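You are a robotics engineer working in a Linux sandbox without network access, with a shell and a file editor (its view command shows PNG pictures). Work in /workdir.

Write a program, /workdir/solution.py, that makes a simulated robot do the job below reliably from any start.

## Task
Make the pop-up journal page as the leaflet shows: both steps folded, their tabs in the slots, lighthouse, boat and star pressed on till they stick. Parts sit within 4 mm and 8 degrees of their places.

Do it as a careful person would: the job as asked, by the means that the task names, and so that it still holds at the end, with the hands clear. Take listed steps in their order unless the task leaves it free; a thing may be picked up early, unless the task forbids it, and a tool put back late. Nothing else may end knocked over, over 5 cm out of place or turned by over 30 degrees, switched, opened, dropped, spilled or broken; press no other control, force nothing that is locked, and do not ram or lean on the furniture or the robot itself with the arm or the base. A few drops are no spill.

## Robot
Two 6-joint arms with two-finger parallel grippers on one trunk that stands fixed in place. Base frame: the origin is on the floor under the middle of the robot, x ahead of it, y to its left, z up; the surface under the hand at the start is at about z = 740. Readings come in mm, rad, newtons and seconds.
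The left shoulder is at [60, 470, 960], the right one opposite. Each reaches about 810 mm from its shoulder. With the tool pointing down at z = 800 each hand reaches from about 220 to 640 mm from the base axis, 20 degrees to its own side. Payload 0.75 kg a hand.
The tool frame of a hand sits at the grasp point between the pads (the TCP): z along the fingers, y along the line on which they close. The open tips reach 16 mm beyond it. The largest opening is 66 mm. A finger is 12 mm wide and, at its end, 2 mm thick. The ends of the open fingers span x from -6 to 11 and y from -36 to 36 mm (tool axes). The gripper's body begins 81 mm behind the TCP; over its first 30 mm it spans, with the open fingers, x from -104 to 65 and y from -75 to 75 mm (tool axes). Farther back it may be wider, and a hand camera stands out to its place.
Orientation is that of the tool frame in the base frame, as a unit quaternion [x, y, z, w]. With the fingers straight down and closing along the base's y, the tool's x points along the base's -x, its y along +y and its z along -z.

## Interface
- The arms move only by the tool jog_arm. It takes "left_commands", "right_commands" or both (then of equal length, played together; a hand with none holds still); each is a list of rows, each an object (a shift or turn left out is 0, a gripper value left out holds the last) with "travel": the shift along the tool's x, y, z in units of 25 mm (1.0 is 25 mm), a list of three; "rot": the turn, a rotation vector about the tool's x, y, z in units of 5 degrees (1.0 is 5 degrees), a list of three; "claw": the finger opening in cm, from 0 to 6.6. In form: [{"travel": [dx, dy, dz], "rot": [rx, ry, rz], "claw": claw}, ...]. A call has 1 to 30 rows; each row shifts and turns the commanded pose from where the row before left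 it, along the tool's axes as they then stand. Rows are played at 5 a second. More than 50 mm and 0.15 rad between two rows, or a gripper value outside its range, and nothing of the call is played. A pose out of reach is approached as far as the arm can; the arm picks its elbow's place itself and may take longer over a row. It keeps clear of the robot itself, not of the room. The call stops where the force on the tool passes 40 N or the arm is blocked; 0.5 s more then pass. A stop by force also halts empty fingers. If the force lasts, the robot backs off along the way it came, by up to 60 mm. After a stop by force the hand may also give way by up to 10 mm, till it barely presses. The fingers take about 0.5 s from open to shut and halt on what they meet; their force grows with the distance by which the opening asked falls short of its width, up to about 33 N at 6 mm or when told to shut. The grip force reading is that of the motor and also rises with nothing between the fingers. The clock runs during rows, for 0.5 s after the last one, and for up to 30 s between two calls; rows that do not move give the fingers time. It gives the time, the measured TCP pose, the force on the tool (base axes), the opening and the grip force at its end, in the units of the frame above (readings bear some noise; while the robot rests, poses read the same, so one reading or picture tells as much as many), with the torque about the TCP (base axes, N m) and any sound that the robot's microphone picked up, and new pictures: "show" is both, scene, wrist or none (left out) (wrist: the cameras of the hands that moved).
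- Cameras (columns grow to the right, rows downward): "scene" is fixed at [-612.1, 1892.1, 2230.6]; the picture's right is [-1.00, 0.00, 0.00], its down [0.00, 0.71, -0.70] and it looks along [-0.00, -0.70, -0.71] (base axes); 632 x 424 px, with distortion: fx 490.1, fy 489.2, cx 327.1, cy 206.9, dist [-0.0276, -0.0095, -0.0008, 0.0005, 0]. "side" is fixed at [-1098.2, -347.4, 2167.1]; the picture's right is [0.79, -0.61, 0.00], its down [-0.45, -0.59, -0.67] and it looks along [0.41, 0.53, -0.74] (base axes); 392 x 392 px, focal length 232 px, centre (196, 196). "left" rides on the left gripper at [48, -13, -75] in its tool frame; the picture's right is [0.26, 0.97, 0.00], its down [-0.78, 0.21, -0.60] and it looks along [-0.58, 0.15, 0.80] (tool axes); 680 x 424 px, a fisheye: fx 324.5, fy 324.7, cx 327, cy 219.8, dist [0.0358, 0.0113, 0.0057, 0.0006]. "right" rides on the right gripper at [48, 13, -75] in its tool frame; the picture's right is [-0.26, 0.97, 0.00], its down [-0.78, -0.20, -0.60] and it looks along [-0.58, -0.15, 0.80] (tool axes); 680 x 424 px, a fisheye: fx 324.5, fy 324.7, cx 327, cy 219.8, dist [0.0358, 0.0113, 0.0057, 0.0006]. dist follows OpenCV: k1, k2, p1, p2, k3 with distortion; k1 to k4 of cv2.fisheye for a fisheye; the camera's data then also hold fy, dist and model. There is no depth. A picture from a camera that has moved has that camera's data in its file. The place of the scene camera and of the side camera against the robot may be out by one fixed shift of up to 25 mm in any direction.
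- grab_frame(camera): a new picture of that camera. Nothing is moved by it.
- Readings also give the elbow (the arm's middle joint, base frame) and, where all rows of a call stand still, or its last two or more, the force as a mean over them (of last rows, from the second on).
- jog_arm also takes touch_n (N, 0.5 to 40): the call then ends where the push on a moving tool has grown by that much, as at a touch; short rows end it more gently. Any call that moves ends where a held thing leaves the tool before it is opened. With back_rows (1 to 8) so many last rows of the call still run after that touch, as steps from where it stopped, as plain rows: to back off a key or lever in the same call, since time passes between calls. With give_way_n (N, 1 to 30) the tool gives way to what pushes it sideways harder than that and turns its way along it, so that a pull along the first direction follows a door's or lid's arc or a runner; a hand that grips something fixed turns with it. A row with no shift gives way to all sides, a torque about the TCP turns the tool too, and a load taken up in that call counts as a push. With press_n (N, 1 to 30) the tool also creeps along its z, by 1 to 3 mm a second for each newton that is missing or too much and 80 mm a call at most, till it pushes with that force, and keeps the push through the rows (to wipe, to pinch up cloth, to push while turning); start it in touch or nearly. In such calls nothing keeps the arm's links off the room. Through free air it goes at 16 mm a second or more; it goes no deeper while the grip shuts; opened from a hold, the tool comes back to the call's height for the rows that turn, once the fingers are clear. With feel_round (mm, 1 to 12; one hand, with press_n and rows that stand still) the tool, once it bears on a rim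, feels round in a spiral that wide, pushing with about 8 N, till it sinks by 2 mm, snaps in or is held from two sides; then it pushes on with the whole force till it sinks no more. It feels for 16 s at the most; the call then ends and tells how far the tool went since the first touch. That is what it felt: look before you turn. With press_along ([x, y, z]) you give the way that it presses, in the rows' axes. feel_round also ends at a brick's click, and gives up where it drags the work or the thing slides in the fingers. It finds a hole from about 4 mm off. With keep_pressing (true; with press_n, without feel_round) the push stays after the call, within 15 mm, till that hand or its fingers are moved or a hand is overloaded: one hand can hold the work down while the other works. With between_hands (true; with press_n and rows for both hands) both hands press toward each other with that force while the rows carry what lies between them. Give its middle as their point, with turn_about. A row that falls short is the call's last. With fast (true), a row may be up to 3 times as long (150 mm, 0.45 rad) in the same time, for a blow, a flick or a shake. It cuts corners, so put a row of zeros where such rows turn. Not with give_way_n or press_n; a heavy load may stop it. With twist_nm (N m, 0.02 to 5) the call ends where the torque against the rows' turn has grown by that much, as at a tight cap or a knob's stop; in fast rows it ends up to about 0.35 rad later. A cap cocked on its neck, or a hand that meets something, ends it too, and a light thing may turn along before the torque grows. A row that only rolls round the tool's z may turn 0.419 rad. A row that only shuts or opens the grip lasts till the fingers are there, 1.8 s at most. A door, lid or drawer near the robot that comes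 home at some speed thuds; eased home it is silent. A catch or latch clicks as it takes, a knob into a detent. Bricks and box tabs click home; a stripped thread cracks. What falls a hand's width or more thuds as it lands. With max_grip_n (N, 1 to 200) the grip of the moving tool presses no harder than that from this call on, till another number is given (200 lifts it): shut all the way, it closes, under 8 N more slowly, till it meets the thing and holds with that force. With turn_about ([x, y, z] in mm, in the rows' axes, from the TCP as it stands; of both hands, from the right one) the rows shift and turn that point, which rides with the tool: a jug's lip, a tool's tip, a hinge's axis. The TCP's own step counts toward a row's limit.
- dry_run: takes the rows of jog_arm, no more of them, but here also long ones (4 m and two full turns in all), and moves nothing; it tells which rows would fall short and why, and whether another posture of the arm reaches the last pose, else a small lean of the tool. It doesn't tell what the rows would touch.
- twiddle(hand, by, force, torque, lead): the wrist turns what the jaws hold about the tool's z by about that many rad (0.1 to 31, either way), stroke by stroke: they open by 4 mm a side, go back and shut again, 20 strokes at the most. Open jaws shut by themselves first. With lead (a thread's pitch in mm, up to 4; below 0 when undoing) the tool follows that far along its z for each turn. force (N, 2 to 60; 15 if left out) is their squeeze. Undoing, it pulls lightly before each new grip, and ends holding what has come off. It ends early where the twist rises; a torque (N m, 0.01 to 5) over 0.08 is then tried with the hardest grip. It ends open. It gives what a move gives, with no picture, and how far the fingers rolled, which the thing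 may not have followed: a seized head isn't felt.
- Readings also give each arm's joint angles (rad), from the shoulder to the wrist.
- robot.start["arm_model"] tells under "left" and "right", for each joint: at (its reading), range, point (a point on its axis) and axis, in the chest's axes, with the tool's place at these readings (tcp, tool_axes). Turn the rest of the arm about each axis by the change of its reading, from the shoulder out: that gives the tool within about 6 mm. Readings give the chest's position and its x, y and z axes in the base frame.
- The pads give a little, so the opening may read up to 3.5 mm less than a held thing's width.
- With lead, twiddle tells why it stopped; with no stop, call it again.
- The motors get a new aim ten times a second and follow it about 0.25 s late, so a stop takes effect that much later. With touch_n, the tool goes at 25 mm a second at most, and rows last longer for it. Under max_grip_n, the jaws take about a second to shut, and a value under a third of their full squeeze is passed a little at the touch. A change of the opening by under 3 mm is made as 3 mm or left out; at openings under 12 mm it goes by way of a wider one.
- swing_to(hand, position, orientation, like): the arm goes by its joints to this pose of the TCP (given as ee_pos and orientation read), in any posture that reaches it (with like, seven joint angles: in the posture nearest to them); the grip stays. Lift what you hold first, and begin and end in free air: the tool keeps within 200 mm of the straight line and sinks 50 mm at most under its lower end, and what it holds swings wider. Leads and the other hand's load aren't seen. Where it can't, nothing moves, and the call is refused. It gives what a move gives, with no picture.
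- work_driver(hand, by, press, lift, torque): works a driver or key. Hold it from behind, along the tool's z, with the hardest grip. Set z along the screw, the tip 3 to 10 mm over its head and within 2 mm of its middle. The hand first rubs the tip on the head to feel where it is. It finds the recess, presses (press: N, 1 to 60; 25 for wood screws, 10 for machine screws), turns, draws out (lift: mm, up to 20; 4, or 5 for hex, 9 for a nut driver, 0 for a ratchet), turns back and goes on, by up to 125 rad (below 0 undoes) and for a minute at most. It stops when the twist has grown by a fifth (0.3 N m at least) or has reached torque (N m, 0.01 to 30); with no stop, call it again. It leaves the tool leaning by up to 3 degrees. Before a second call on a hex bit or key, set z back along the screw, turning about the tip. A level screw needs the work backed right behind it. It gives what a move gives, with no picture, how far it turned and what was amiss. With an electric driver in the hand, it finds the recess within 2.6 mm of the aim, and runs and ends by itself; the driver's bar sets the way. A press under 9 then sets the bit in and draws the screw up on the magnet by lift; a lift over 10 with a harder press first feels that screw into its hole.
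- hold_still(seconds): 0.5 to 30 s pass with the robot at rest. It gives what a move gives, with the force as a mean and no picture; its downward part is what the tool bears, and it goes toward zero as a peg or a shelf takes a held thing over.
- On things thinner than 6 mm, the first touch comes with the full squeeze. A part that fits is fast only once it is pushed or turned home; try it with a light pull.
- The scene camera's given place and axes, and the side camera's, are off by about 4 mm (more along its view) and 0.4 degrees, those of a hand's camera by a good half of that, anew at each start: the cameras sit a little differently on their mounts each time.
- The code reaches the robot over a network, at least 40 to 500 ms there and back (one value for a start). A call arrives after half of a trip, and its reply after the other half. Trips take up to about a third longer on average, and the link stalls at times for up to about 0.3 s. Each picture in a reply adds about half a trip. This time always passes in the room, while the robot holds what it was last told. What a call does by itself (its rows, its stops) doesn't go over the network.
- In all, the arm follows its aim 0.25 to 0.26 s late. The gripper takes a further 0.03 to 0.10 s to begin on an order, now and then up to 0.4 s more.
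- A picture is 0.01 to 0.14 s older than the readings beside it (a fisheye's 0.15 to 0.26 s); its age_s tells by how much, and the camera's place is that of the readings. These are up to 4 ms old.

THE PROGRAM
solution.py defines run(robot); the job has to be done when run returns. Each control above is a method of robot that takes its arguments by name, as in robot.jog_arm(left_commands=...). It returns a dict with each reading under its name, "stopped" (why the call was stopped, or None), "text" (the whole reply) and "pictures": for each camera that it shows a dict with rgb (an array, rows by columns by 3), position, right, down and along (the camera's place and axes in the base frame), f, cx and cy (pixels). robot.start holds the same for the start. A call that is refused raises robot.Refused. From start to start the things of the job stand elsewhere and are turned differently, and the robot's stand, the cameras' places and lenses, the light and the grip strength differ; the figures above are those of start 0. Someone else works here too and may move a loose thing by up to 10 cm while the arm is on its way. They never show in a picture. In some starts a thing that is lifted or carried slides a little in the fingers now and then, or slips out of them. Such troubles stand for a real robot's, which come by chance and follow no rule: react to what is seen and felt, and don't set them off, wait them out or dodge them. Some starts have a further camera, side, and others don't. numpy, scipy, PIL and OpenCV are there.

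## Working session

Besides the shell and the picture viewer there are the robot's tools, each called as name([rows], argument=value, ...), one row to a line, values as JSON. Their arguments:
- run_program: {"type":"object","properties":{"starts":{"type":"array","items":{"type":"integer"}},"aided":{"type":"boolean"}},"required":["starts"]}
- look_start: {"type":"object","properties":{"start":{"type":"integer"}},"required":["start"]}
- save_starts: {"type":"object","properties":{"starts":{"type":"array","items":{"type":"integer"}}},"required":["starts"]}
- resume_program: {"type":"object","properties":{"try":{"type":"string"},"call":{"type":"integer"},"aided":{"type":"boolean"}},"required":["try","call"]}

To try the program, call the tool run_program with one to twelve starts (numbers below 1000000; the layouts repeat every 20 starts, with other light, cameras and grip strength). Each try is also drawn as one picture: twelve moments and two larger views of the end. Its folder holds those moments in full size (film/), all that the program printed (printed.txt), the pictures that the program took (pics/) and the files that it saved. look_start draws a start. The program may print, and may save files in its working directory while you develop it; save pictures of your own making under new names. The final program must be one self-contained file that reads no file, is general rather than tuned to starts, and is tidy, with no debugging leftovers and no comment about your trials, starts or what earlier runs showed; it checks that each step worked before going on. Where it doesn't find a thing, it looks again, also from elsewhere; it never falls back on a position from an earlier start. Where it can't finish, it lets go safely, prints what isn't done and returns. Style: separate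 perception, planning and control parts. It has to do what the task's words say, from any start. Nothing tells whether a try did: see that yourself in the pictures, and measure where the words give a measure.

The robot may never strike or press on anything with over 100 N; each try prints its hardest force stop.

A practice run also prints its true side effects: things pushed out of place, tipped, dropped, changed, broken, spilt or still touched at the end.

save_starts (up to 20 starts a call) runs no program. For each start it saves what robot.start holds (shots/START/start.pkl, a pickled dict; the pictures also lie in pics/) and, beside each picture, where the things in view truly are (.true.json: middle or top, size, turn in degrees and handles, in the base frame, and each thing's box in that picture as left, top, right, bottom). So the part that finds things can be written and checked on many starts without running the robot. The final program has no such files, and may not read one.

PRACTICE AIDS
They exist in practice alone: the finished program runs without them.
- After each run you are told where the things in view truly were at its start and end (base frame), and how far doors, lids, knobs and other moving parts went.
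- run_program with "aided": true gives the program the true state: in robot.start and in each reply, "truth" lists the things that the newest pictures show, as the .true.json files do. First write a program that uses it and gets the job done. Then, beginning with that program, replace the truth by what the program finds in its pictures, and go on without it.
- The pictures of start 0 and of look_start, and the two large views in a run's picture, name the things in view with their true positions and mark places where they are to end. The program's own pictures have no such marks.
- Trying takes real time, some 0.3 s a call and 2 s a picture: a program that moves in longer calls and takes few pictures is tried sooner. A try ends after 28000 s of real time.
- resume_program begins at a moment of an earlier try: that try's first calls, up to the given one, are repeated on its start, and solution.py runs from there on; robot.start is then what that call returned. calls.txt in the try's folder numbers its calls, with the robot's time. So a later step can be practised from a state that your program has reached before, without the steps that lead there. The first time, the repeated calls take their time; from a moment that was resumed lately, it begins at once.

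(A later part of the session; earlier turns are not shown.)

```bash
cd /workdir && cat src/f_job.py
```

```text
# ======================================================================================
# The job
# ======================================================================================

FULL_GRIP = 200.0               # the limit that lifts the limit on the grip
LEAST_ROOM = 6.0                # between a hand and the robot's body
SEEN = 0.6                      # share of an outline that must lie on edges for the thing to count as seen
MOST_MISS, MOST_TURN = 4.0, 8.0     # mm and degrees that a part may sit off its place


class Job:
    def __init__(self, robot):
        self.robot = robot
        self.flat = list(STEPS)         # the steps whose strips still lie flat
        self.leans = {}                 # by how much each folded step's face leans back
        self.taken = {}                 # for an arm that carries a part, the pose at which it took it
        kit = self.first_glance()
        self.arms = {side: Arm(robot, hand, kit) for side, hand in ((1, "left"), (-1, "right"))}
        for side, arm in self.arms.items():
            arm.partner = self.arms[-side]

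    def first_glance(self):
        """Roughly where the page lies in the base frame, or else the middle of the hands' reach."""
        support, kit = 100, Pose((330, 0, TABLE_Z))
        for hand in ("left", "right"):
            picture = Picture(self.robot.start["pictures"][hand])
            picture.pose = picture.read_pose.shifted((0, 0, -TABLE_Z))
            fit = locate(picture, self.flat)
            if fit.support > support:
                support, kit = fit.support, flattened(picture.read_pose @ fit.pose.inverse()).shifted(TABLE_Z * Z)
        return kit

    # ---- getting about

    def rise(self, arm, z=TRAVEL_Z):
        here = arm.aim
        if here.p[2] < z - 1:
            arm.move(here.shifted((0, 0, z - here.p[2])), free=True)

    def travel(self, arm, pose, z=TRAVEL_Z, **options):
        """Up, across at height z and straight down to a pose."""
        self.rise(arm, z)
        arm.swing(pose.shifted((0, 0, max(0.0, z - pose.p[2]))), **options)
        if pose.p[2] < z:
            arm.move(pose, free=True)

    def park(self, arm):
        self.travel(arm, arm.page.inverse() @ park_pose(arm.side), opening=FULL_OPENING)

    def survey(self, arm):
        """Looks for the page from above, from one place after another."""
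        for pose in survey_poses(arm.side):
            if arm.posture(pose) is not None:
                self.travel(arm, pose)
                picture = arm.look(self.flat, least_support=80)
                if picture.shows_page:
                    return picture
        raise Trouble("the page is not to be seen")

    def view(self, arm, pose, z=TRAVEL_Z, **options):
        """A picture from a pose by the page.  If the page has been moved, the hand finds it and follows it."""
        self.travel(arm, pose, z, **options)
        picture = arm.look(self.flat)
        if not picture.shows_page:
            self.survey(arm)
        if np.linalg.norm(arm.aim.p - pose.p) > 10:
            arm.partner.expect_page(arm.calibration.kit())
            self.travel(arm, pose, z)
            picture = arm.look(self.flat)
        return picture

    def calibrate(self):
        """Each arm learns from pictures of the page and of its fingers where its fingertips truly are."""
        for arm in self.arms.values():
            arm.restart()
        self.park(self.arms[1])
        for arm in (self.arms[-1], self.arms[1]):
            arm.find_fingers(self.survey(arm))
            for pose in calibration_poses(arm.side):
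                if arm.posture(pose) is not None:
                    arm.swing(pose)
                    arm.find_fingers(arm.look(self.flat, slid=0.0))
            arm.home = arm.calibration.kit()
            arm.partner.expect_page(arm.home)
            self.park(arm)

    # ---- the page

    def press_down(self, arm, pose, force):
        arm.move(pose.shifted((0, 0, 8)), speed=60, free=True)
        arm.settle(2.0, tries=3)
        arm.move(pose, speed=15)
        arm.follow([arm.goal] * 3, push=-force * Z)

    def let_up(self, arm):
        arm.follow([arm.goal] * 3)
        arm.move(arm.aim.shifted(15 * Z), speed=20)

    def hold(self, arm, pose):
        """Holds the page down with the shut fingertips, at a pose or as near to it as the robot's body allows."""
        self.view(arm, pose.shifted((0, 25 * arm.side, 70)), opening=FULL_OPENING)
        arm.grip(0, FULL_GRIP)
        self.press_down(arm, pose.shifted(max(0.0, LEAST_ROOM - arm.room(pose, HOLD_FORCE)) * X), HOLD_FORCE)

    def unhold(self, arm):
        self.let_up(arm)
        self.park(arm)

    def draw_page(self, step, distance):
        """Takes the page by a folded step and slides it away from the robot's body."""
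        arm, grip = self.arms[step.side], step_grip(step)
        self.travel(arm, grip.shifted((0.6 * step.height + 8) * Z), z=100, opening=step.clear_opening)
        arm.settle(1.5)
        arm.move(grip, speed=30)
        arm.grip(0, 12)
        arm.wait(5)
        start = arm.tip.p
        arm.move(grip.shifted(distance * X), speed=15, push=0.7 * X)
        arm.follow([arm.goal])
        arm.grip(step.clear_opening)
        slid = flattened(Pose(arm.tip.p - start))
        arm.move(arm.aim.shifted(70 * Z), speed=30)
        for each in self.arms.values():
            each.calibration.move_kit(slid)
        self.view(arm, step_view(step), z=85, opening=FULL_OPENING)

    def make_room(self, step, uses):
        """Draws the page by a step till the hands have room for these uses: (side, pose, downward force)."""
        for _ in range(2):
            room = min(self.arms[side].room(pose, force) for side, pose, force in uses)
            if room < LEAST_ROOM - 2:
                self.draw_page(step, LEAST_ROOM - room)

    # ---- folding

    def feel_for_end(self, step):
        """Slides the far finger along the mat against the strip's end and tells where it comes to rest."""
        arm, end = self.arms[step.side], step.flat_end
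        arm.move(flick_pose(step, end + 6, MAT_Z), speed=10, push=(0, 0, -3))
        arm.move(flick_pose(step, end - 2, MAT_Z), speed=10, push=(-1.6, 0, -2))
        return arm.tip.apply((TIP_HALF, step.side * FULL_OPENING / 2, 0))

    def bend_up(self, step):
        """Drags the strip's end up by friction, first a little for a better hold, then till it stays bent."""
        arm, end = self.arms[step.side], step.flat_end
        arm.move(flick_pose(step, end + 7, 40), flick_pose(step, end + 7, 4), free=True)
        poses = lifting_poses(step, self.feel_for_end(step), [(0, 0, 0), (1.5, 1.5, 1)])
        arm.move(poses[0], push=(-1.7, 0, -1))
        arm.move(poses[1], speed=10, push=(-1.7, 0, 0))
        arm.move(poses[1].shifted((7, 0, -2)), speed=10)
        poses = lifting_poses(step, self.feel_for_end(step), [(0, 0, 0), (2, 4, 4), (3, 10, 7), (6, 21, 11), (9, 33, 14)])
        arm.move(poses[0], push=(-1.7, 0, -1))
        arm.move(*poses[1:3], speed=20, push=(-1.7, 0, 0))
        arm.move(*poses[3:], speed=40, push=(-1.2, 0, 0))
        arm.move(flick_pose(step, end + 7, 55), speed=30)

    def raise_strip(self, step):
        """Gets a finger under the strip, raises it and pinches its face panel."""
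        arm, end = self.arms[step.side], step.flat_end
        self.view(arm, flick_pose(step, end - 30, 70, 20), opening=FULL_OPENING, max_grip_n=FULL_GRIP)
        self.flat.remove(step)
        for _ in range(7):
            self.bend_up(step)
            arm.move(flick_pose(step, end + 7, 1.5, 20), free=True)
            arm.move(*raising_poses(step), speed=30)
            arm.move(pinch_pose(step, RAISED), speed=20, spin=15, opening=16, evenly=True)
            arm.grip(0)
            arm.wait(2)
            if arm.holds_card:
                return
            arm.move(flick_pose(step, end - 65, 135, 20), flick_pose(step, end - 10, 95, 20), opening=FULL_OPENING)
            arm.look(self.flat)
        raise Trouble("the strip keeps slipping away")

    def crease(self, step):
        """Leads the pinched face panel round so that each of the three creases is bent in turn."""
        arm, folds = self.arms[step.side], RAISED
        for target in CREASING:
            arm.move(*creasing_poses(step, folds, target), speed=60, spin=40)
            folds = target
        arm.grip(50)
        arm.move(pinch_pose(step, folds, 40), speed=40)

    def view_step(self, step):
        return self.view(self.arms[step.side], step_view(step), z=130, opening=FULL_OPENING)

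    def push_over(self, step):
        """Pushes the back panel upright, and on beyond that while it springs back.  Tells the creases' angles."""
        arm = self.arms[step.side]
        for angle in (88, 132, 140):
            poses = push_over_poses(step, angle)
            clear = poses[2].shifted(30 * X)
            arm.move(poses[0].shifted(110 * Z), opening=0, free=True)
            arm.move(poses[0], free=True)
            arm.move(*poses[1:], speed=30)
            arm.move(*poses[-2:1:-1], clear, speed=40)
            arm.move(clear.shifted((10, 0, 100)), opening=FULL_OPENING, free=True)
            folds, share = see_step(self.view_step(step), step, *CREASED)
            if folds[0] > LEAST_BACK:
                return folds
        raise Trouble("the strip's back panel keeps springing back")

    def tuck_in(self, step, folds):
        """Comes down astride the strip, shuts it into a box and pushes its tab down into the slot."""
        arm, shut = self.arms[step.side], step.depth + 4
        above, *way = tucking_poses(step, folds)
        self.travel(arm, above, z=130)
        arm.move(*way, speed=20)
        arm.move(astride(step, HINGE_X + 0.5, step.tuck_z[1], shut), speed=15, opening=shut, evenly=True, max_grip_n=6)
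        arm.wait(2)
        arm.clicks = 0
        for k in range(9):
            if arm.clicks or arm.opening > shut + 1:
                break
            arm.move(astride(step, HINGE_X + 0.5 + 0.8 * k, step.tuck_z[1] - 11 - k, shut), speed=10)
        arm.grip(FULL_OPENING, FULL_GRIP)
        arm.move(arm.aim.shifted(90 * Z), speed=40)

    def latch(self, step, folds):
        """Tucks the tab in till the step is seen to stand by itself."""
        for _ in range(4):
            self.tuck_in(step, folds)
            picture = self.view_step(step)
            folds, share = see_step(picture, step, *LATCHED)
            if share > SEEN:
                self.leans[step] = 90 - folds[0]
                return
            folds, share = see_step(picture, step, *SPRUNG)
            if folds[0] < LEAST_BACK:
                folds = self.push_over(step)
        raise Trouble("the tab does not stay in its slot")

    def fold(self, step):
        holder = self.arms[-step.side]
        self.hold(holder, folding_hold(step))
        self.raise_strip(step)
        self.crease(step)
        self.latch(step, self.push_over(step))
        self.unhold(holder)
        self.make_room(step, uses_after(step))
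        self.park(self.arms[step.side])

    # ---- the parts

    def find(self, arm, part):
        """Where a part waits.  If it isn't where the board keeps it, it is looked for from further off."""
        home = guess = arm.page.inverse() @ Pose(part.home)
        for lookout in [None] + lookouts(home):
            if lookout is not None:
                if arm.posture(lookout) is None:
                    continue
                self.travel(arm, lookout)
                guess, share = see_waiting(arm.snap(), part, home, 50)
                if share < SEEN or arm.posture(part_view(guess)) is None:
                    continue
            self.travel(arm, part_view(guess), opening=FULL_OPENING)
            pose, share = see_waiting(arm.snap(), part, guess, 6)
            if share > SEEN:
                return pose
        raise Trouble(f"the {part.name} is not to be seen")

    def take_cutout(self, part, cutout):
        """Pinches a cutout near its top and lifts it.  Tells the fingertips' pose in its frame, if it came along."""
        arm, grip = self.arms[part.step.side], cutout_grip(part)
        self.travel(arm, cutout @ grip.shifted(35 * Z), z=125, opening=30)
        arm.settle(2.0, tries=3)
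        arm.move(cutout @ grip, speed=40, free=True)
        arm.settle()
        sideways = (cutout.inverse() @ arm.tip).p[1]
        arm.grip(0, 20)
        arm.wait(5)
        self.taken[arm], height = arm.aim, (cutout.inverse() @ arm.tip).p[2]
        arm.move(arm.aim.shifted(25 * Z), speed=25)
        return Pose((0, sideways, height), grip.R) if arm.holds_card else None

    def aim_cutout(self, part, grip):
        """Brings a held cutout in front of its place and tells how it truly sits in the fingers."""
        arm, lean = self.arms[part.step.side], self.leans[part.step]
        self.view(arm, cutout_landing(part, lean, 10, 55).shifted(45 * arm.side * Y) @ grip, z=part.grip_z + 55)
        arm.move(cutout_landing(part, lean, 10, 30) @ grip, free=True)
        hover = cutout_landing(part, lean, 5, 7)
        for _ in range(3):
            arm.move(hover @ grip, speed=30, free=True)
            arm.settle(1.5)
            cutout, share = see_held_cutout(arm.snap(), part, arm.tip @ grip.inverse())
            if not arm.holds_card:
                raise Trouble(f"the {part.name} has slipped out of the fingers")
            if share > 0.5:
                grip = cutout.inverse() @ arm.tip
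                if np.abs(cutout.p - hover.p).max() < 2.5:
                    break
        return grip

    def stand_cutout(self, part, grip):
        """Leans a held cutout on its step, then shears the finger off its gum."""
        arm, lean = self.arms[part.step.side], self.leans[part.step]
        arm.move(cutout_landing(part, lean, 1, 3.5) @ grip, speed=15, free=True)
        arm.settle(1.0, (0.7, 1, 0.5), tries=4)
        arm.move(cutout_landing(part, lean) @ grip, speed=10, push=-Z)
        self.shear_off(arm)

    def shear_off(self, arm):
        stand = arm.aim
        del self.taken[arm]
        arm.grip(7)
        arm.move(stand.shifted(-6 * Z), speed=10, push=-3 * Z)
        arm.grip(24)
        arm.move(stand.shifted(40 * Z), speed=30)

    def view_cutout(self, part, guess):
        """Where a cutout stands on the page."""
        arm = self.arms[part.step.side]
        for shift in (0, 25):
            picture = self.view(arm, part_view(Pose(part.place)).shifted(shift * Y), z=115, opening=FULL_OPENING)
            cutout, share = see_cutout(picture, part, guess, (3, 4, 0.4, 1, 4, 3))
            if share > SEEN:
                return cutout
        raise Trouble(f"the {part.name} does not stand at its step")

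    def place_cutout(self, part):
        """Leans a cutout on its step, anew if it has come to stand too far aside, and tells where it stands."""
        arm, cutout = self.arms[part.step.side], None
        for _ in range(4):
            grip = self.take_cutout(part, cutout or upright(part, self.find(arm, part)))
            if grip is None:
                del self.taken[arm]
                cutout = cutout and self.view_cutout(part, cutout)
                continue
            self.stand_cutout(part, self.aim_cutout(part, grip))
            cutout = self.view_cutout(part, cutout_landing(part, self.leans[part.step] + 2))
            if abs(cutout.apply(part.middle)[1] - part.place[1]) < 2.5:
                break
        if cutout is None:
            raise Trouble(f"the fingers don't get hold of the {part.name}")
        return cutout

    def press_cutout(self, part, cutout):
        """Squeezes a cutout and its step between the fingers, which also sets the step square."""
        arm, step = self.arms[part.step.side], part.step
        self.travel(arm, round_cutout(part, cutout, part.grip_z + 35), z=115, opening=step.clear_opening)
        self.hold(arm.partner, pressing_hold(step))
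        arm.move(round_cutout(part, cutout, step.height + 8), speed=40, free=True)
        arm.settle(1.5, tries=4)
        arm.move(round_cutout(part, cutout, step.height), round_cutout(part, cutout, step.height / 2), speed=15)
        arm.grip(0, SQUEEZE)
        arm.wait(6)
        arm.move(round_cutout(part, Pose(part.place), step.height / 2), speed=10)
        arm.wait(18)
        arm.grip(step.clear_opening)
        arm.move(arm.aim.shifted(90 * Z), speed=30)
        self.unhold(arm.partner)

    def mount_cutout(self, part):
        cutout = self.place_cutout(part)
        for _ in range(3):
            self.press_cutout(part, cutout)
            cutout = self.view_cutout(part, Pose(part.place))
            if part.sits(cutout, 0.7 * MOST_MISS, 0.5 * MOST_TURN):
                break
        self.confirm(part, cutout)
        self.park(self.arms[part.step.side])

    def confirm(self, part, pose):
        miss, angle = part.errors(pose)
        print(f"The {part.name} sits {miss:.1f} mm and {angle:.1f} degrees off its place.")
        if not part.sits(pose, MOST_MISS, MOST_TURN):
            raise Trouble(f"the {part.name} is too far off its place")

    def take_star(self):
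        """Pinches the point that juts out over the star's block and peels the star up off the block."""
        arm = self.arms[1]
        for _ in range(3):
            star = self.find(arm, STAR)
            self.travel(arm, star @ star_grip(25), z=130, opening=14)
            arm.settle()
            arm.move(star @ star_grip(), speed=20, free=True)
            arm.settle()
            arm.grip(0, 4)
            arm.wait(6)
            if arm.holds_card:
                self.taken[arm] = star @ star_tipped(32)
                arm.move(*[star @ star_tipped(degrees) for degrees in (10, 20, 32)], speed=15)
                arm.grip(0, 15)
                arm.move(arm.aim.shifted(30 * Z), speed=30)
                return
            arm.move(star @ star_grip(25), speed=20, opening=14)
        raise Trouble("the fingers don't get hold of the star")

    def aim_star(self, grip, offset):
        """Brings the held star just over its place, as the other hand's camera sees it, and tells its grip."""
        arm, other = self.arms[1], self.arms[-1]
        hover = star_hover(5).shifted(offset)
        other.move(star_view(), opening=FULL_OPENING, free=True)
        for _ in range(4):
            star, share = see_star(other.look(self.flat), arm.tip @ grip.inverse(), (4, 4, 3, 4, 2, 4), (0, 4), 22)
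            if share < 0.45 or not arm.holds_card:
                raise Trouble("the star is not in the fingers")
            grip = star.inverse() @ arm.tip
            miss, yaw = hover.apply(-STAR_POINT * Y) - star.apply(-STAR_POINT * Y), yaw_of(star)
            if np.linalg.norm(miss) < 3 and abs(yaw) < 2.5:
                break
            arm.move(placed(about(Z, -yaw) @ star.R, -STAR_POINT * Y, hover.apply(-STAR_POINT * Y)) @ grip,
                     speed=20, free=True)
            arm.settle(1.5, tries=3)
        return grip, arm.tip.shifted(miss - 5 * Z)

    def lay_star(self):
        """Lays the star down from its far point on.  The other hand pins it while the fingers are drawn off its gum."""
        arm, other = self.arms[1], self.arms[-1]
        grip, offset = STAR_HANGS, vec(1, -1.5, 0)
        hover = star_hover(14) @ grip
        arm.move(hover.shifted((20, 145, 55)), hover.shifted(25 * Z), hover, free=True)
        self.view(other, star_view(), opening=FULL_OPENING)
        for tries_left in range(4, -1, -1):
            grip, touch = self.aim_star(grip, offset)
            poses = star_landing(touch)
            arm.move(*poses, speed=15)
            star, share = see_star(other.look(self.flat), Pose(STAR.place), (4, 4, 0.3, 5, 2, 4), (20, 6), 11)
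            miss = (star.p + Y - STAR.place) * (1, 1, 0)
            other.grip(0, FULL_GRIP)
            if np.linalg.norm(miss) < 2.2 and abs(yaw_of(star)) < 4 or not tries_left:
                break
            offset -= 0.5 * miss
            self.press_down(other, star_pin().shifted((0, -35, -1)), 10)
            arm.move(*poses[::-1], poses[0].shifted((0, -15, 25)), speed=20)
            self.let_up(other)
            arm.move(poses[0].shifted(14 * Z), speed=20, free=True)
        other.move(star_pin().shifted(30 * Z))
        self.press_down(other, star_pin(), PIN_FORCE)
        other.wait(10)
        del self.taken[arm]
        arm.grip(10)
        arm.move(arm.aim.shifted(20 * Y), speed=15)
        arm.move(arm.aim.shifted((0, 20, 30)), speed=30)
        self.let_up(other)
        other.move(star_view())
        self.park(other)

    def view_star(self):
        """Where the star lies on the page."""
        for shift in (0, 25):
            picture = self.view(self.arms[1], star_press(Pose(STAR.place)).shifted((0, shift, 60)), z=120, opening=FULL_OPENING)
            star, share = see_star(picture, Pose(STAR.place), (4, 4, 0.3, 0.5, 0.5, 5))
            if share > SEEN:
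                return star
        raise Trouble("the star does not lie on its place")

    def press_star(self):
        arm, star = self.arms[1], self.view_star()
        arm.grip(0, FULL_GRIP)
        for y in (0, 15, -15):
            self.press_down(arm, star_press(star, y), STAR_FORCE)
            arm.wait(10)
            self.let_up(arm)
        self.confirm(STAR, self.view_star())

    def mount_star(self):
        self.take_star()
        self.lay_star()
        self.press_star()

    # ---- the end

    def let_go(self, arm):
        """Ends any push, brings a carried part back to where it was taken, and moves the hand clear."""
        arm.follow([arm.goal] * 3)
        if arm in self.taken and arm.holds_card:
            self.travel(arm, self.taken[arm], z=130)
            self.shear_off(arm)
        arm.grip(min(FULL_OPENING, arm.opening + 20), FULL_GRIP)
        self.park(arm)
```

```bash
cd /workdir && cat src/b_vision.py src/b_vision2.py
```

```text
# ======================================================================================
# Perception
# ======================================================================================

OTHER, MAT, PAPER, WOOD, DARK, BLUE = range(6)


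class Picture:
    """A hand camera's picture, with its fisheye lens and each pixel's material."""

    def __init__(self, data):
        self.rgb = np.asarray(data["rgb"]).astype(np.float32)
        self.focal = vec(data["f"], data.get("fy", data["f"]))
        self.centre = vec(data["cx"], data["cy"])
        self.dist = np.asarray(data["dist"], float)
        self.read_pose = Pose(data["position"],
                              squared_up(np.column_stack([data["right"], data["down"], data["along"]])))
        self.grey = self.rgb.mean(axis=2)
        self.material = self._materials()
        self.pose = None        # the camera in the kit frame, once known
        self.shows_page = False
        self._tones = {}

    def _materials(self):
        """Sorts pixels by colour, judged against the green mat so that the light doesn't matter."""
        log = np.log(cv2.GaussianBlur(self.rgb, (0, 0), 1.0) + 4)
        green = log[..., 1] - 0.5 * (log[..., 0] + log[..., 2])
        cool = log[..., 2] - log[..., 0]
        level = log[..., 2]
        seed = (green > 0.09) & (cool > -0.05) & (log[..., 1] > math.log(55))
        material = np.full(green.shape, OTHER, np.uint8)
        if seed.sum() < 500:
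            self.green = self.cool = self.level = np.zeros_like(green)
            return material
        mat_green = np.median(green[seed])
        self.green, self.cool = green - mat_green, cool - np.median(cool[seed])
        self.level = level - np.median(level[seed])
        material[(self.green < -0.09) & (self.cool > -0.3) & (self.level > 0.2)] = PAPER
        material[(self.cool < -0.3) & (self.level > -0.4)] = WOOD
        material[self.cool - self.green > 0.35] = BLUE
        material[(self.green < -0.08) & (self.level < -0.4)] = DARK
        material[(self.green > -0.07) & (self.cool > -0.2) & (self.level > -0.7)] = MAT
        return material

    def tones(self, blur):
        """Lightness, warmth and greenness, on scales that the light's strength doesn't change."""
        if blur not in self._tones:
            mix = np.float32([[0.17, 0.17, 0.17], [1.0, 0.0, -1.0], [-0.75, 1.5, -0.75]])
            self._tones[blur] = cv2.GaussianBlur(np.log(self.rgb + 25) @ mix.T, (0, 0), 0.8 * blur)
        return self._tones[blur]

    def _bend(self, angle):
        a2, k = angle * angle, self.dist
        return 1 + a2 * (k[0] + a2 * (k[1] + a2 * (k[2] + a2 * k[3])))

    def project(self, points, pose=None):
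        pose = pose or self.pose
        local = (np.asarray(points, float) - pose.p) @ pose.R
        radius = np.hypot(local[..., 0], local[..., 1]) + 1e-9
        angle = np.arctan2(radius, local[..., 2])
        return local[..., :2] * (angle * self._bend(angle) / radius)[..., None] * self.focal + self.centre

    def inside(self, pixels, margin=3):
        rows, columns = self.grey.shape
        u, v = pixels[..., 0], pixels[..., 1]
        return (u >= margin) & (u < columns - 1 - margin) & (v >= margin) & (v < rows - 1 - margin)

    def sample(self, image, pixels):
        return map_coordinates(image, [pixels[..., 1], pixels[..., 0]], order=1, mode="nearest")

    def material_at(self, pixels):
        rows, columns = self.grey.shape
        u = np.clip(np.rint(pixels[..., 0]).astype(int), 0, columns - 1)
        v = np.clip(np.rint(pixels[..., 1]).astype(int), 0, rows - 1)
        return np.where(self.inside(pixels, 1), self.material[v, u], OTHER)


class Edges:
    """Points along model edges.  Seen from the camera, an edge's bright side is on its left."""

    def __init__(self):
        self.points, self.along, self.kinds = [], [], []

    def add(self, corners, kind, spacing=4.0):
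        corners = np.asarray(corners, float)
        for a, b in zip(corners[:-1], corners[1:]):
            count = max(1, int(np.linalg.norm(b - a) / spacing))
            for i in range(count):
                self.points.append(a + (b - a) * (i + 0.5) / count)
                self.along.append(unit(b - a))
                self.kinds.append(kind)
        return self

    def add_flat(self, corners, z, kind, spacing=4.0):
        return self.add([(x, y, z) for x, y in corners], kind, spacing)


def kit_edges(flat_steps):
    """The edges of the page, and the slots and strips of the steps that still lie flat."""
    edges = Edges()
    px, py = PAGE_HALF
    roots = [step.y + side * step.half_width for step in (LOW, TALL) for side in (-1, 1)]
    edges.add_flat([(px, roots[3]), (px, py), (-px, py), (-px, -py), (px, -py), (px, roots[0])], 0.0, "paper", 3.0)
    edges.add_flat([(px, roots[1]), (px, roots[2])], 0.0, "paper", 3.0)
    for step in flat_steps:
        y, w, x, end = step.y, step.half_width, step.slot_x, step.flat_end
        sx, sy = SLOT_HALF
        edges.add_flat([(x - sx, y - sy + 1), (x - sx, y + sy - 1)], 0.0, "slot", 2.0)
        edges.add_flat([(x + sx, y + sy - 1), (x + sx, y - sy + 1)], 0.0, "slot", 2.0)
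        edges.add_flat([(x - 1, y + sy), (x + 1, y + sy)], 0.0, "slot", 1.0)
        edges.add_flat([(x + 1, y - sy), (x - 1, y - sy)], 0.0, "slot", 1.0)
        edges.add_flat([(px, y - w), (end, y - w), (end, y - TAB_HALF)], -0.15, "paper")
        edges.add_flat([(end, y + TAB_HALF), (end, y + w), (px, y + w)], -0.15, "paper")
    return edges


def match_edges(picture, pose, edges, reach):
    """Finds each edge point in the picture within reach px of where pose puts it.

    Returns which were found, their pixels and the edges' normals there.
    """
    points, kinds = np.array(edges.points), np.array(edges.kinds)[:, None]
    pixels = picture.project(points, pose)
    tangent = unit(picture.project(points + 0.1 * np.array(edges.along), pose) - pixels + 1e-9)
    normal = np.column_stack([tangent[:, 1], -tangent[:, 0]])
    offsets = np.arange(-reach - 6, reach + 6.01, 0.5)
    line = pixels[:, None] + offsets[None, :, None] * normal[:, None]
    slope = gaussian_filter1d(picture.sample(picture.grey, line), 1.5, axis=1, order=1)
    material = picture.material_at(line)

    def beside(px, *wanted):
        return np.isin(np.roll(material, -int(2 * px), axis=1), wanted)

    fitting = (kinds == "paper") & beside(2.5, PAPER) & ~beside(5, BLUE) & (beside(-3, MAT) | beside(-5, MAT))
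    fitting |= (kinds == "slot") & beside(5, PAPER) & (reach < 5)
    fitting |= (kinds == "finger") & beside(3, PAPER, MAT, WOOD) & beside(-3, DARK)
    fitting &= (np.abs(offsets) <= reach) & picture.inside(line) & (slope > 2)
    fitting &= (slope >= np.roll(slope, 1, axis=1)) & (slope >= np.roll(slope, -1, axis=1))
    score = np.where(fitting, slope * np.exp(-0.5 * (offsets / reach) ** 2), 0)
    rows, best = np.arange(len(points)), score.argmax(axis=1)
    found = (score[rows, best] > 0) & ((points - pose.p) @ pose.R[:, 2] > 5)
    before, peak, after = slope[rows, best - 1], slope[rows, best], slope[rows, best + 1]
    fraction = np.clip(0.5 * (before - after) / np.minimum(before - 2 * peak + after, -1e-6), -0.5, 0.5)
    return found, pixels + (offsets[best] + 0.5 * fraction)[:, None] * normal, normal


@dataclass
class Fit:
    pose: Pose
    information: np.ndarray     # of a nudge of the pose, from the picture alone
    directions: np.ndarray      # of the edges at those of their points that were found where the pose puts them

    @property
    def support(self):
        return len(self.directions)

    @property
    def crosswise_support(self):
        """The support of the edges along x or of those along y, whichever is less."""
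        return (np.abs(self.directions[:, :2]) > 0.7).sum(axis=0).min()


POSE_STEPS = vec(0.01, 0.01, 0.01, 1e-4, 1e-4, 1e-4)
SLIDE = vec(1, 1, 0, 0, 0, 1 / 150)                 # how a pose spreads for each mm that the page may have slid
WIDEST_SPREAD = vec(20, 20, 15, 0.08, 0.08, 0.08)
REACHES = (40, 28, 18, 10, 6, 4, 2.5)


def fit_camera(picture, guess, edges, reaches, spread):
    """Moves the camera from guess (good to about spread) till the model's edges lie on the picture's."""
    points, change = np.array(edges.points), np.zeros(6)
    for reach in reaches:
        found, pixels, normal = match_edges(picture, guess.nudged(change), edges, reach)
        scale = max(0.4, reach / 6)

        def misses(c):
            return ((picture.project(points[found], guess.nudged(c)) - pixels[found]) * normal[found]).sum(axis=1)

        change, information = solve(
            lambda c: np.concatenate([softened(misses(c), scale) / (1.5 * scale), c / spread]), change, POSE_STEPS)
    return Fit(guess.nudged(change), information - np.diag(spread ** -2.0),
               np.array(edges.along)[found][np.abs(misses(change)) < 0.7])


def finger_edges(opening):
    """The fingers' outlines near their tips, in the tool frame."""
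    edges = Edges()
    for sign in (1, -1):
        mirror = vec(1, sign, 1)
        front, back = (TIP.p + (d * TIP_HALF, opening / 2, 0) for d in (1, -1))
        outer = front + (0, 2.34, 0)
        outer_way, back_way = vec(0.204, 0.42, -1), vec(-0.356, 0.098, -1)
        for line in ([outer + 20 * outer_way, outer + 2 * outer_way], [back + 3 * back_way, back + 40 * back_way],
                     [front - (2, 0, 0), back + (2, 0, 0)]):
            edges.add((np.array(line) * mirror)[::-sign], "finger", 1.5)
    return edges


def find_kit(picture, flat_steps):
    """The page's rough pose in the frame that the picture is placed in, searched for all over the plane z = 0."""
    cell, half, pad = 5.0, 450.0, 56
    gx, gy = np.meshgrid(*[np.arange(-half, half, cell)] * 2, indexing="ij")
    ground = np.stack([gx + picture.pose.p[0], gy + picture.pose.p[1], 0 * gx], axis=-1)
    seen = picture.material_at(picture.project(ground))
    seen[(ground - picture.pose.p) @ picture.pose.R[:, 2] < 20] = OTHER
    on_mat, on_paper = (np.pad((seen == m).astype(np.float32), pad) for m in (MAT, PAPER))
    tx, ty = np.meshgrid(*[np.arange(-pad, pad + 1) * cell] * 2, indexing="ij")
    best = (-np.inf, None)
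    for yaw in range(-45, 46, 3):
        x, y, _ = np.tensordot(about(Z, -yaw), np.stack([tx, ty, 0 * tx]), 1)
        paper = (np.abs(x) < PAGE_HALF[0]) & (np.abs(y) < PAGE_HALF[1])
        for step in flat_steps:
            paper |= (x > 0) & (x < step.flat_end) & (np.abs(y - step.y) < step.half_width)
        rim = (cv2.dilate(paper.astype(np.uint8), np.ones((11, 11))) > 0) & ~paper
        score = (cv2.matchTemplate(on_mat, (2.0 * rim - 2.0 * paper).astype(np.float32), cv2.TM_CCORR)
                 + cv2.matchTemplate(on_paper, (1.0 * paper - 2.0 * rim).astype(np.float32), cv2.TM_CCORR))
        i, j = np.unravel_index(score.argmax(), score.shape)
        if score[i, j] > best[0]:
            best = (score[i, j], Pose(ground[i, j], about(Z, yaw)))
    return best[1]


def locate(picture, flat_steps, spread=WIDEST_SPREAD):
    """Places a picture against the page: within spread of its pose so far, or wherever it fits clearly better."""
    edges, afresh = kit_edges(flat_steps), find_kit(picture, flat_steps).inverse() @ picture.pose
    best = None
    for guess, first, slid in ((picture.pose, 4, 0), (picture.pose, 2, 5), (picture.pose, 0, 10), (afresh, 0, 20)):
        fit = fit_camera(picture, guess, edges, REACHES[first:], np.minimum(spread + slid * SLIDE, WIDEST_SPREAD))
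        if best is None or fit.support > 1.15 * best.support:
            best = fit
    return best


# ---- outlines of the parts and the steps

WARMER, BLUER = vec(0, 1, -0.5), vec(-0.4, -1, -0.3)    # how a cutout and the star differ in tone from what is round them


def pieces(corners, length=9.0):
    """A chain of corners, cut into short lines."""
    corners, lines = np.asarray(corners, float), []
    for a, b in zip(corners[:-1], corners[1:]):
        cuts = np.linspace(a, b, math.ceil(np.linalg.norm(b - a) / length) + 1)
        lines += zip(cuts[:-1], cuts[1:])
    return lines


def contrasts(picture, lines, blur, tint):
    """How much more of the tint there is left of each line than right of it; with no tint, how much the sides differ."""
    ends = picture.project(lines).astype(np.float32)
    along = ends[..., 1, :] - ends[..., 0, :]
    across = unit(along + 1e-4)[..., None, ::-1] * np.float32([blur, -blur])
    points = ends[..., :1, :] + along[..., None, :] * np.linspace(0.1, 0.9, 5, dtype=np.float32)[:, None]
    left, right = (cv2.remap(picture.tones(blur), (points + side * across).reshape(len(lines), -1, 2), None,
                             cv2.INTER_LINEAR, borderMode=cv2.BORDER_REPLICATE) for side in (1, -1))
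    difference = (left - right).reshape(*lines.shape[:2], 5, 3).mean(axis=2)
    return (np.linalg.norm(difference, axis=-1) if tint is None else difference @ tint) * picture.inside(ends).all(axis=-1)


def trace(picture, outline, start, spread, coarsest, tint=None):
    """Searches about start for the values at which outline(values) best lies on colour edges.

    A population of guesses is bred while the picture, blurred by coarsest px at first, gets sharper; that is
    repeated till the best result has come up twice.  Returns it and the share of the outline that is on an edge.
    """
    random, start, spread = np.random.default_rng(0), vec(*start), vec(*spread)
    weights = np.linalg.norm(np.diff(picture.project(outline(start[None])[0]), axis=1)[:, 0], axis=1) + 8
    weights /= weights.sum()

    def breed():
        guesses = random.normal(size=(3000, len(start)))
        for blur, scatter in zip(np.repeat(np.geomspace(coarsest, 1.2, 5), 6), np.geomspace(0.3, 0.01, 30)):
            contrast = contrasts(picture, outline(start + guesses * spread), blur, tint)
            costs = 0.01 * (guesses ** 2).sum(axis=1) - np.arcsinh(contrast / 0.1) @ weights
            order = np.argsort(costs)
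            best = guesses[order[:40]]
            a, b, c = best[random.integers(len(best), size=(3, 360))]
            guesses = np.vstack([best, a + 0.6 * (b - c) + scatter * random.normal(size=a.shape)])
        return costs[order[0]], start + best[0] * spread, float((contrast[order[0]] > 0.07) @ weights)

    results = [breed()]
    while len(results) < 2 or (len(results) < 6 and results[1][0] > results[0][0] + 0.02):
        results = sorted(results + [breed()], key=lambda result: result[0])
    return results[0][1:]


def trace_part(picture, lines, tint, guess, spread, coarsest=4.0, pivot=(0, 0, 0)):
    """The pose of a stiff thing with these lines, and how surely it is seen.

    The guess is good to about spread: mm along and degrees about its own axes, at the pivot.
    """
    lines, guess = np.array(lines) - pivot, guess @ Pose(pivot)

    def outline(values):
        turns = Rotation.from_rotvec(values[:, 3:], degrees=True).as_matrix()
        return guess.apply((lines.reshape(-1, 3) @ turns.transpose(0, 2, 1) + values[:, None, :3])).reshape(-1, *lines.shape)

    values, share = trace(picture, outline, np.zeros(6), spread, coarsest, tint)
    return guess @ Pose(values[:3], turn(np.radians(values[3:]))) @ Pose(-vec(*pivot)), share


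def cutout_lines(part, eye, with_rim=False):
    """A cutout's silhouette from a point in front of it, in its frame; with_rim, also the front edge of its rim."""
    ring = [vec(0, -y, z) for y, z in part.profile] + [vec(0, y, z) for y, z in part.profile[::-1] if y]
    sides = list(zip(ring, ring[1:] + ring[:1]))
    depths = [X * CARD / 2 * np.sign((eye - a) @ np.cross(X, b - a)) for a, b in sides]
    lines = []
    for (a, b), depth, before in zip(sides, depths, depths[-1:] + depths):
        lines += pieces([a + before, a + depth, b + depth])
        if with_rim and depth[0] > 0:
            lines += pieces([b - depth, a - depth])
    return lines


def star_lines(up_to):
    """The edges of the star's two squares, as far as they lie right of a line across it."""
    def at(degrees, radius, z):
        return about(Z, degrees) @ vec(radius, 0, z)

    notch = STAR_POINT * math.cos(math.radians(45)) / math.cos(math.radians(22.5))
    lines = pieces([at(degrees, STAR_POINT, 0.6) for degrees in range(45, 406, 90)], 11)
    for degrees in range(0, 360, 90):
        lines += pieces([at(degrees - 22.5, notch, 0), at(degrees, STAR_POINT, 0), at(degrees + 22.5, notch, 0)], 13)
    return np.array([line for line in lines if max(line[0][1], line[1][1]) < up_to])


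def see_cutout(picture, part, guess, spread, hidden=-1.0):
    """A cutout from in front, but for so much of its foot."""
    lines = cutout_lines(part, guess.inverse().apply(picture.pose.p))
    return trace_part(picture, [(a, b) for a, b in lines if min(a[2], b[2]) > hidden], WARMER, guess, spread)


def see_held_cutout(picture, part, guess):
    """A cutout in the fingers, by what shows of it, nearly edge on, under their tips."""
    eye, tip = guess.inverse().apply(picture.pose.p), vec(0, part.step.side * (TIP_HALF + 3), part.grip_z)
    under = part.step.side * np.cross(X, tip - eye)
    lines = [(a, b) for a, b in cutout_lines(part, eye, with_rim=part is LIGHTHOUSE) if min((a - eye) @ under, (b - eye) @ under) > 0]
    return trace_part(picture, lines, WARMER, guess, (1, 4, 1.2, 3, 1.5, 1.5), 2.5, (0, 0, part.grip_z))


def see_star(picture, guess, spread, bend=(0, 0.1), up_to=math.inf, tint=BLUER):
    """The star's pose if it were stretched out from its far point along its middle third, and how surely it is seen.

    The guess is good to about spread; the far third droops by bend: so many degrees, give or take so many.
    """
    lines, point = star_lines(up_to) + STAR_POINT * Y, guess @ Pose(-STAR_POINT * Y)
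    far = np.minimum(lines[..., 1], STAR_POINT - STAR_BENDS).reshape(-1, 1)

    def outline(values):
        droop = np.radians(values[:, None, 6:])
        bent = lines.reshape(-1, 3) + far * ((np.cos(droop) - 1) * Y + np.sin(droop) * Z)
        turns = Rotation.from_rotvec(values[:, 3:6], degrees=True).as_matrix()
        return point.apply(bent @ turns.transpose(0, 2, 1) + values[:, None, :3]).reshape(-1, *lines.shape)

    values, share = trace(picture, outline, (0,) * 6 + bend[:1], spread + bend[1:], 4.0, tint)
    return point @ Pose(values[:3], turn(np.radians(values[3:6]))) @ Pose(STAR_POINT * Y), share


def see_waiting(picture, part, guess, doubt):
    """A part in its holder, within about doubt mm of the guess."""
    if part is STAR:
        return see_star(picture, guess, (doubt, doubt, 1.0, 1, 1, 3 + doubt / 5), tint=None if doubt < 10 else BLUER)
    return see_cutout(picture, part, guess, (doubt, doubt, 0.5, 1, 3, 1 + doubt / 5), hidden=10)


CREASED = (65, 55, 28), (15, 15, 18)    # the angles of a strip's creases in three states, and how far its panels may stray
SPRUNG = (78, 75, 40), (15, 20, 22)
LATCHED = (88, 91, 90), (5, 1, 5)


def see_step(picture, step, start, spread):
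    """The angles of a strip's three creases, and how surely they are seen."""
    cuts = np.linspace(0, 1, 5)[:, None]
    across = np.linspace(-1, 1, 6)[:, None] * step.half_width * step.side * Y

    def outline(headings):
        corners = step.corners(np.diff(headings, prepend=0))
        panels = corners[:, :-1, None] + cuts * np.diff(corners, axis=1)[:, :, None]
        chains = [panels + across[-1], panels[:, 1:2] + across[0], corners[:, 1:3, None] + across]
        return np.concatenate([np.stack([chain[:, :, :-1], chain[:, :, 1:]], axis=3).reshape(len(headings), -1, 2, 3)
                               for chain in chains], axis=1)

    headings, share = trace(picture, outline, np.cumsum(start), spread, 5.0)
    return np.diff(headings, prepend=0), share
```

```bash
cd /workdir && cat dev/dbg.py dev/stub.py dev/mk.sh dev/g1.py dev/g4.py dev/ed.py dev/x.sh dev/s.sh dev/t.sh dev/lib.py; ls
```

```text
import pickle, os, time, inspect, builtins
np.set_printoptions(precision=1, suppress=True, linewidth=200)
NAMES={'lighthouse':'gummed lighthouse cutout','boat':'gummed boat cutout','star':'gummed paper star'}
class Rec:
    def __init__(s, robot): s.robot=robot; s.start=robot.start; s.Refused=robot.Refused; s.log=[]; s.n=0; s.last=robot.start
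    def __getattr__(s, name):
        def call(**kw):
            r=getattr(s.robot,name)(**kw); s.n+=1; s.last=r; return r
        return call
_out=[]; _pics=[]; CALL0=0; WATCH=[None]
def note(*a): _out.append(re.sub(r'\[ +','[',re.sub(r' +',' ',' '.join(str(x) for x in a))).replace('.0,',',').replace('.0]',']').replace('. ',' ').replace('.]',']'))
def things(r): return {t['name']:t for t in r.get('truth') or []}
def folds_of(r,step): return [things(r).get(f'pop-up page {step.name} {p}',{}).get('now') for p in ('back','top','face')]
def where():
    return next((f'{f.function}:{f.lineno-JOB_LINE}' for f in inspect.stack(0) if isinstance(f.frame.f_locals.get('self'),Job) and f.function not in('travel','rise','park','look','view','view_step','g')),'')
def true_part(T,part):
    pg=T['pop-up page']; t=T[NAMES[part.name]]; P=Pose(pg['centre'],about(Z,pg['yaw']+90))
    c=P.inverse().apply(t['centre'])-(0,0,.8); R=about(Z,t['yaw']-pg['yaw'])
    if part is STAR: return Pose(c,R@about(X,t['tilt']))
    R=R@about(Y,90-t['tilt']); return Pose(c-R@Z*t['size'][1]/2,R)
def seen(r):
    T=things(r); out=[]; pg=T.get('pop-up page')
    if pg: out.append('pg%d,%d,%d'%(*pg['centre'][:2],pg['yaw']+90))
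    w=WATCH[0]
    if isinstance(w,Step):
        f=folds_of(r,w)
        if None not in f: c=w.corners(f); out+=[np.round(f).astype(int),'tab',(c[3]+3*in_xz(sum(f)))[[0,2]]]
    elif isinstance(w,Part) and pg and NAMES[w.name] in T:
        t=T[NAMES[w.name]]; out+=[true_part(T,w).p,'yaw',t['yaw']-pg['yaw'],'tilt',t['tilt']]
        if w.step and None not in folds_of(r,w.step): out.append(np.round(folds_of(r,w.step)).astype(int))
    return out
_play=Arm.play
def play(a,commands,openings=(),**o):
    n0=a.clicks
    try: _play(a,commands,openings,**o)
    finally: note('#%d'%(a.robot.n+CALL0),where(),a.hand[0],a.tip.p.round(),'m',a.tip.p-a.aim.p,'w',a.opening,*seen(a.reply),*([a.reply['heard']] if a.reply.get('heard') else []),*(['STOP '+a.reply['stopped'][:50]] if a.reply['stopped'] else []))
Arm.play=play
_snap=Arm.snap
def snap(a):
    p=_snap(a); n=a.robot.n+CALL0; cv2.imwrite('p%03d.png'%n,p.rgb[::-1,::-1,::-1].astype(np.uint8))
    d=a.reply['pictures'][a.hand]; _pics.append(dict(n=n,where=where(),hand=a.hand,data=dict(d),truth=a.reply.get('truth'),pic=p,opening=a.opening)); return p
Arm.snap=snap
_look=Arm.look
_locate=locate; FIT=[None]
def locate(*a,**k): FIT[0]=_locate(*a,**k); return FIT[0]
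def look(a,*x,**k):
    before=a.calibration.kit(); r=_look(a,*x,**k); d=(before.inverse()@a.calibration.kit()).minus(Pose()); f=FIT[0]
    note('   look' if r.shows_page else 'LOOK FAILED',f.support,f.crosswise_support,'page moved' if r.shows_page and np.abs(d[:2]).max()<8 else 'JUMP',d[:3],np.degrees(d[5:])); return r
Arm.look=look
def dump():
    open('notes.txt','w').write('\n'.join(_out)+'\n')
    for e in _pics: p=e.pop('pic'); e['pose']=(p.pose.p,p.pose.R)
    pickle.dump(_pics,open('pics.pkl','wb'))
JOB_LINE=Job.__init__.__code__.co_firstlineno-8
_run=run
def run(robot):
    robot=Rec(robot)
    try: body(robot)
    except Exception as e:
        import traceback; note(traceback.format_exc()[-900:]); print(repr(e))
    finally: dump()
def checkpoint(name,job):
    robot=job.robot
    class P(pickle.Pickler):
        def persistent_id(s,o): return 'robot' if o is robot else o.name if isinstance(o,(Step,Part)) else None
        def reducer_override(s,o):
            if isinstance(o,type) and o.__name__ in globals() and globals()[o.__name__] is o and o.__module__==__name__: return (eval,('__import__("builtins")._G["%s"]'%o.__name__,))
            return NotImplemented
    with open(name+'.ck','wb') as f: P(f).dump((robot.n+CALL0,job))
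    note('checkpoint',name,robot.n+CALL0)
def restore(run,name,robot):
    global CALL0
    builtins._G=globals()
    class U(pickle.Unpickler):
        def persistent_load(s,p): return {'robot':robot,**{o.name:o for o in(TALL,LOW,LIGHTHOUSE,BOAT,STAR)}}[p]
    CALL0,job=U(open(f'/workdir/runs/{run}/{name}.ck','rb')).load()
    return job
def _logged(f):
    def g(picture,*a,**k):
        pose,share=f(picture,*a,**k); part=a[0] if isinstance(a[0],Part) else STAR; T={t['name']:t for t in _pics[-1]['truth'] or []}
        t=true_part(T,part) if 'pop-up page' in T and NAMES[part.name] in T else None
        note('SEE',where().split(':')[0],part.name[:4],pose.apply(part.middle),round(yaw_of(pose),1),'sh',round(share,2),*(['err',pose.apply(part.middle)-t.apply(part.middle),round(yaw_of(pose)-yaw_of(t),1)] if t else [])); return pose,share
    return g
see_star,see_cutout,see_held_cutout=map(_logged,(see_star,see_cutout,see_held_cutout))
_see_step=see_step
def see_step(picture,step,*a):
    f,s=_see_step(picture,step,*a); t=folds_of(_pics[-1],step); note('SEE',where().split(':')[0],step.name[:4],f.round(),round(s,2),'true',None if None in t else np.round(t)); return f,s
def _stage(name):
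    f=getattr(Job,name)
    def g(job,*a):
        w=[x for x in a if isinstance(x,(Step,Part))]; WATCH[0]=w[0] if w else STAR if 'star' in name else WATCH[0]
        job.args=a; checkpoint(name+('.'+WATCH[0].name.split()[0] if WATCH[0] else ''),job); return f(job,*a)
    setattr(Job,name,g)
for _n in ('fold','raise_strip','push_over','latch','make_room','mount_cutout','stand_cutout','press_cutout','take_star','lay_star','press_star'): _stage(_n)
_room=Arm.room
def room(a,*x):
    r=_room(a,*x); note('   room',a.hand,x[0].p.round(),round(r,1)); return r
Arm.room=room
_print=print
def print(*a): note('PRINT',*a); _print(*a)
def rest(job,k):
    for f in [lambda:job.fold(TALL),lambda:job.fold(LOW),lambda:job.mount_cutout(LIGHTHOUSE),lambda:job.mount_cutout(BOAT),job.mount_star][k:]: f()
    for a in job.arms.values(): job.let_go(a)
#!/bin/bash
cd /workdir; cat src/[a-g]_*.py dev/dbg.py dev/stub.py dev/$1 > solution.py; python3 -m py_compile solution.py
def body(robot): _run(robot)
def body(robot):
    job=restore('044_start0','room',robot); job.leans={TALL:6,LOW:4}
    stages(job,ALL[ALL.index('room')+1:])
def sub(f,a,b,new):
    f='/workdir/'+f; s=open(f).read(); i=s.index(a); j=s.index(b,i) if b else len(s); open(f,'w').write(s[:i]+new+s[j:])
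def rep(f,a,b):
    f='/workdir/'+f; s=open(f).read(); assert s.count(a)==1,(s.count(a),a); open(f,'w').write(s.replace(a,b))
#!/bin/bash
# last line of each run of calls from one program line
/workdir/dev/v.sh "$@" | awk '/^#/{k=$2; if(k!=p&&l!="")print l; p=k; l=$0; next}{if(l!="")print l; l=""; p=""; print}END{print l}' | sed -E 's/^#//; s/:[0-9]+ / /; s/ m \[[^]]*\]//' | grep -v '^ *File\|~~\|^ try\|^ stages\|^ (getattr\|Traceback' | cut -c1-125
#!/bin/bash
# key lines of a run: dev/s.sh 054_start3
d=/workdir/runs/$1
grep -n 'SEE\|STOP\|Trouble\|shape' $d/notes.txt | grep -v 'File\|raise ' | awk -F: '{sub(/^[0-9]+:/,""); print}' | sed -E 's/ m \[[^]]*\]//; s/:[0-9]+ / /; s/ w [0-9.]+//' | awk '/shape/{l=$0; next}{if(l!="")print l; l=""; print}END{if(l!="")print l}' | cut -c1-130
#!/bin/bash
# tuck lines: dev/t.sh RUNDIR
grep 'tuck_in\|^SEE \(latch\|push\)' /workdir/runs/$1/notes.txt | grep -v checkpoint | sed -E 's/ pg[-0-9,]+//; s/tuck_in:[0-9]+ //; s/^#//' | grep -v '^[0-9]* . \[[-0-9 ]* \(1[0-3][0-9]\|[89][0-9]\)\] m' | cut -c1-100
import glob,pickle
exec(''.join(open(f).read() for f in sorted(glob.glob('/workdir/src/[a-g]_*.py'))))
def save(f,im): cv2.imwrite(f,np.ascontiguousarray(im[...,::-1]))
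exec(open('/workdir/dev/dbg.py').read()); exec(open('/workdir/dev/coll.py').read())
np.set_printoptions(precision=2, suppress=True, linewidth=200)
LAYOUTS={0:(252,30),2:(352,30),6:(302,-20),9:(252,-70),13:(352,-20),11:(302,30),12:(252,-20)}
def fake_arm(h,centre,z=750.8):
    class Rb: start=pickle.load(open('/workdir/shots/0/start.pkl','rb'))
    return Arm(Rb,h,Pose((*centre,z)))
def pics_of(run):
    out=pickle.load(open(glob.glob(f'/workdir/runs/{run}*/pics.pkl')[0],'rb'))
    for e in out:
        e['pic']=Picture(e['data']); e['pic'].pose=Pose(*e['pose'])
    return out
def draw(pic,lines,colour=(255,0,0),size=220,scale=2,base=None,centre=None):
    px=pic.project(np.array(lines)); c=(px.reshape(-1,2).mean(0) if centre is None else centre).round().astype(int)
    im=cv2.resize(cv2.getRectSubPix(pic.rgb.astype(np.uint8),(size+1,size+1),(float(c[0]),float(c[1]))),None,fx=scale,fy=scale,interpolation=cv2.INTER_CUBIC) if base is None else base
    for l in px:
        a,b=(((l-c+size/2+.5)*scale-.5)*16).astype(int); cv2.line(im,tuple(map(int,a)),tuple(map(int,b)),colour,1,cv2.LINE_AA,4)
    return im
def sheet(ims,cols,labels=None,f='/workdir/pics/a.png'):
    ims=[np.ascontiguousarray(i[::-1,::-1]) for i in ims]
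    for i,l in zip(ims,labels or []): cv2.putText(i,str(l),(3,14),0,0.5,(255,255,0),1,cv2.LINE_AA)
    ims+=[0*ims[0]]*(-len(ims)%cols); save(f,np.vstack([np.hstack(ims[k:k+cols]) for k in range(0,len(ims),cols)]))
def T_of(e): return {t['name']:t for t in e['truth'] or []}
def diff(a,b):
    d=b.inverse()@a; return np.concatenate([a.p-b.p,np.degrees(rotvec_of(a.R@b.R.T))]).round(1)
LAST={}
_tr=trace
def trace(picture,outline,*a,**k):
    v,s=_tr(picture,outline,*a,**k); LAST['lines']=outline(v[None])[0]; return v,s
__pycache__
dev
old
pics
runs
shots
solution.py
src
start0
```

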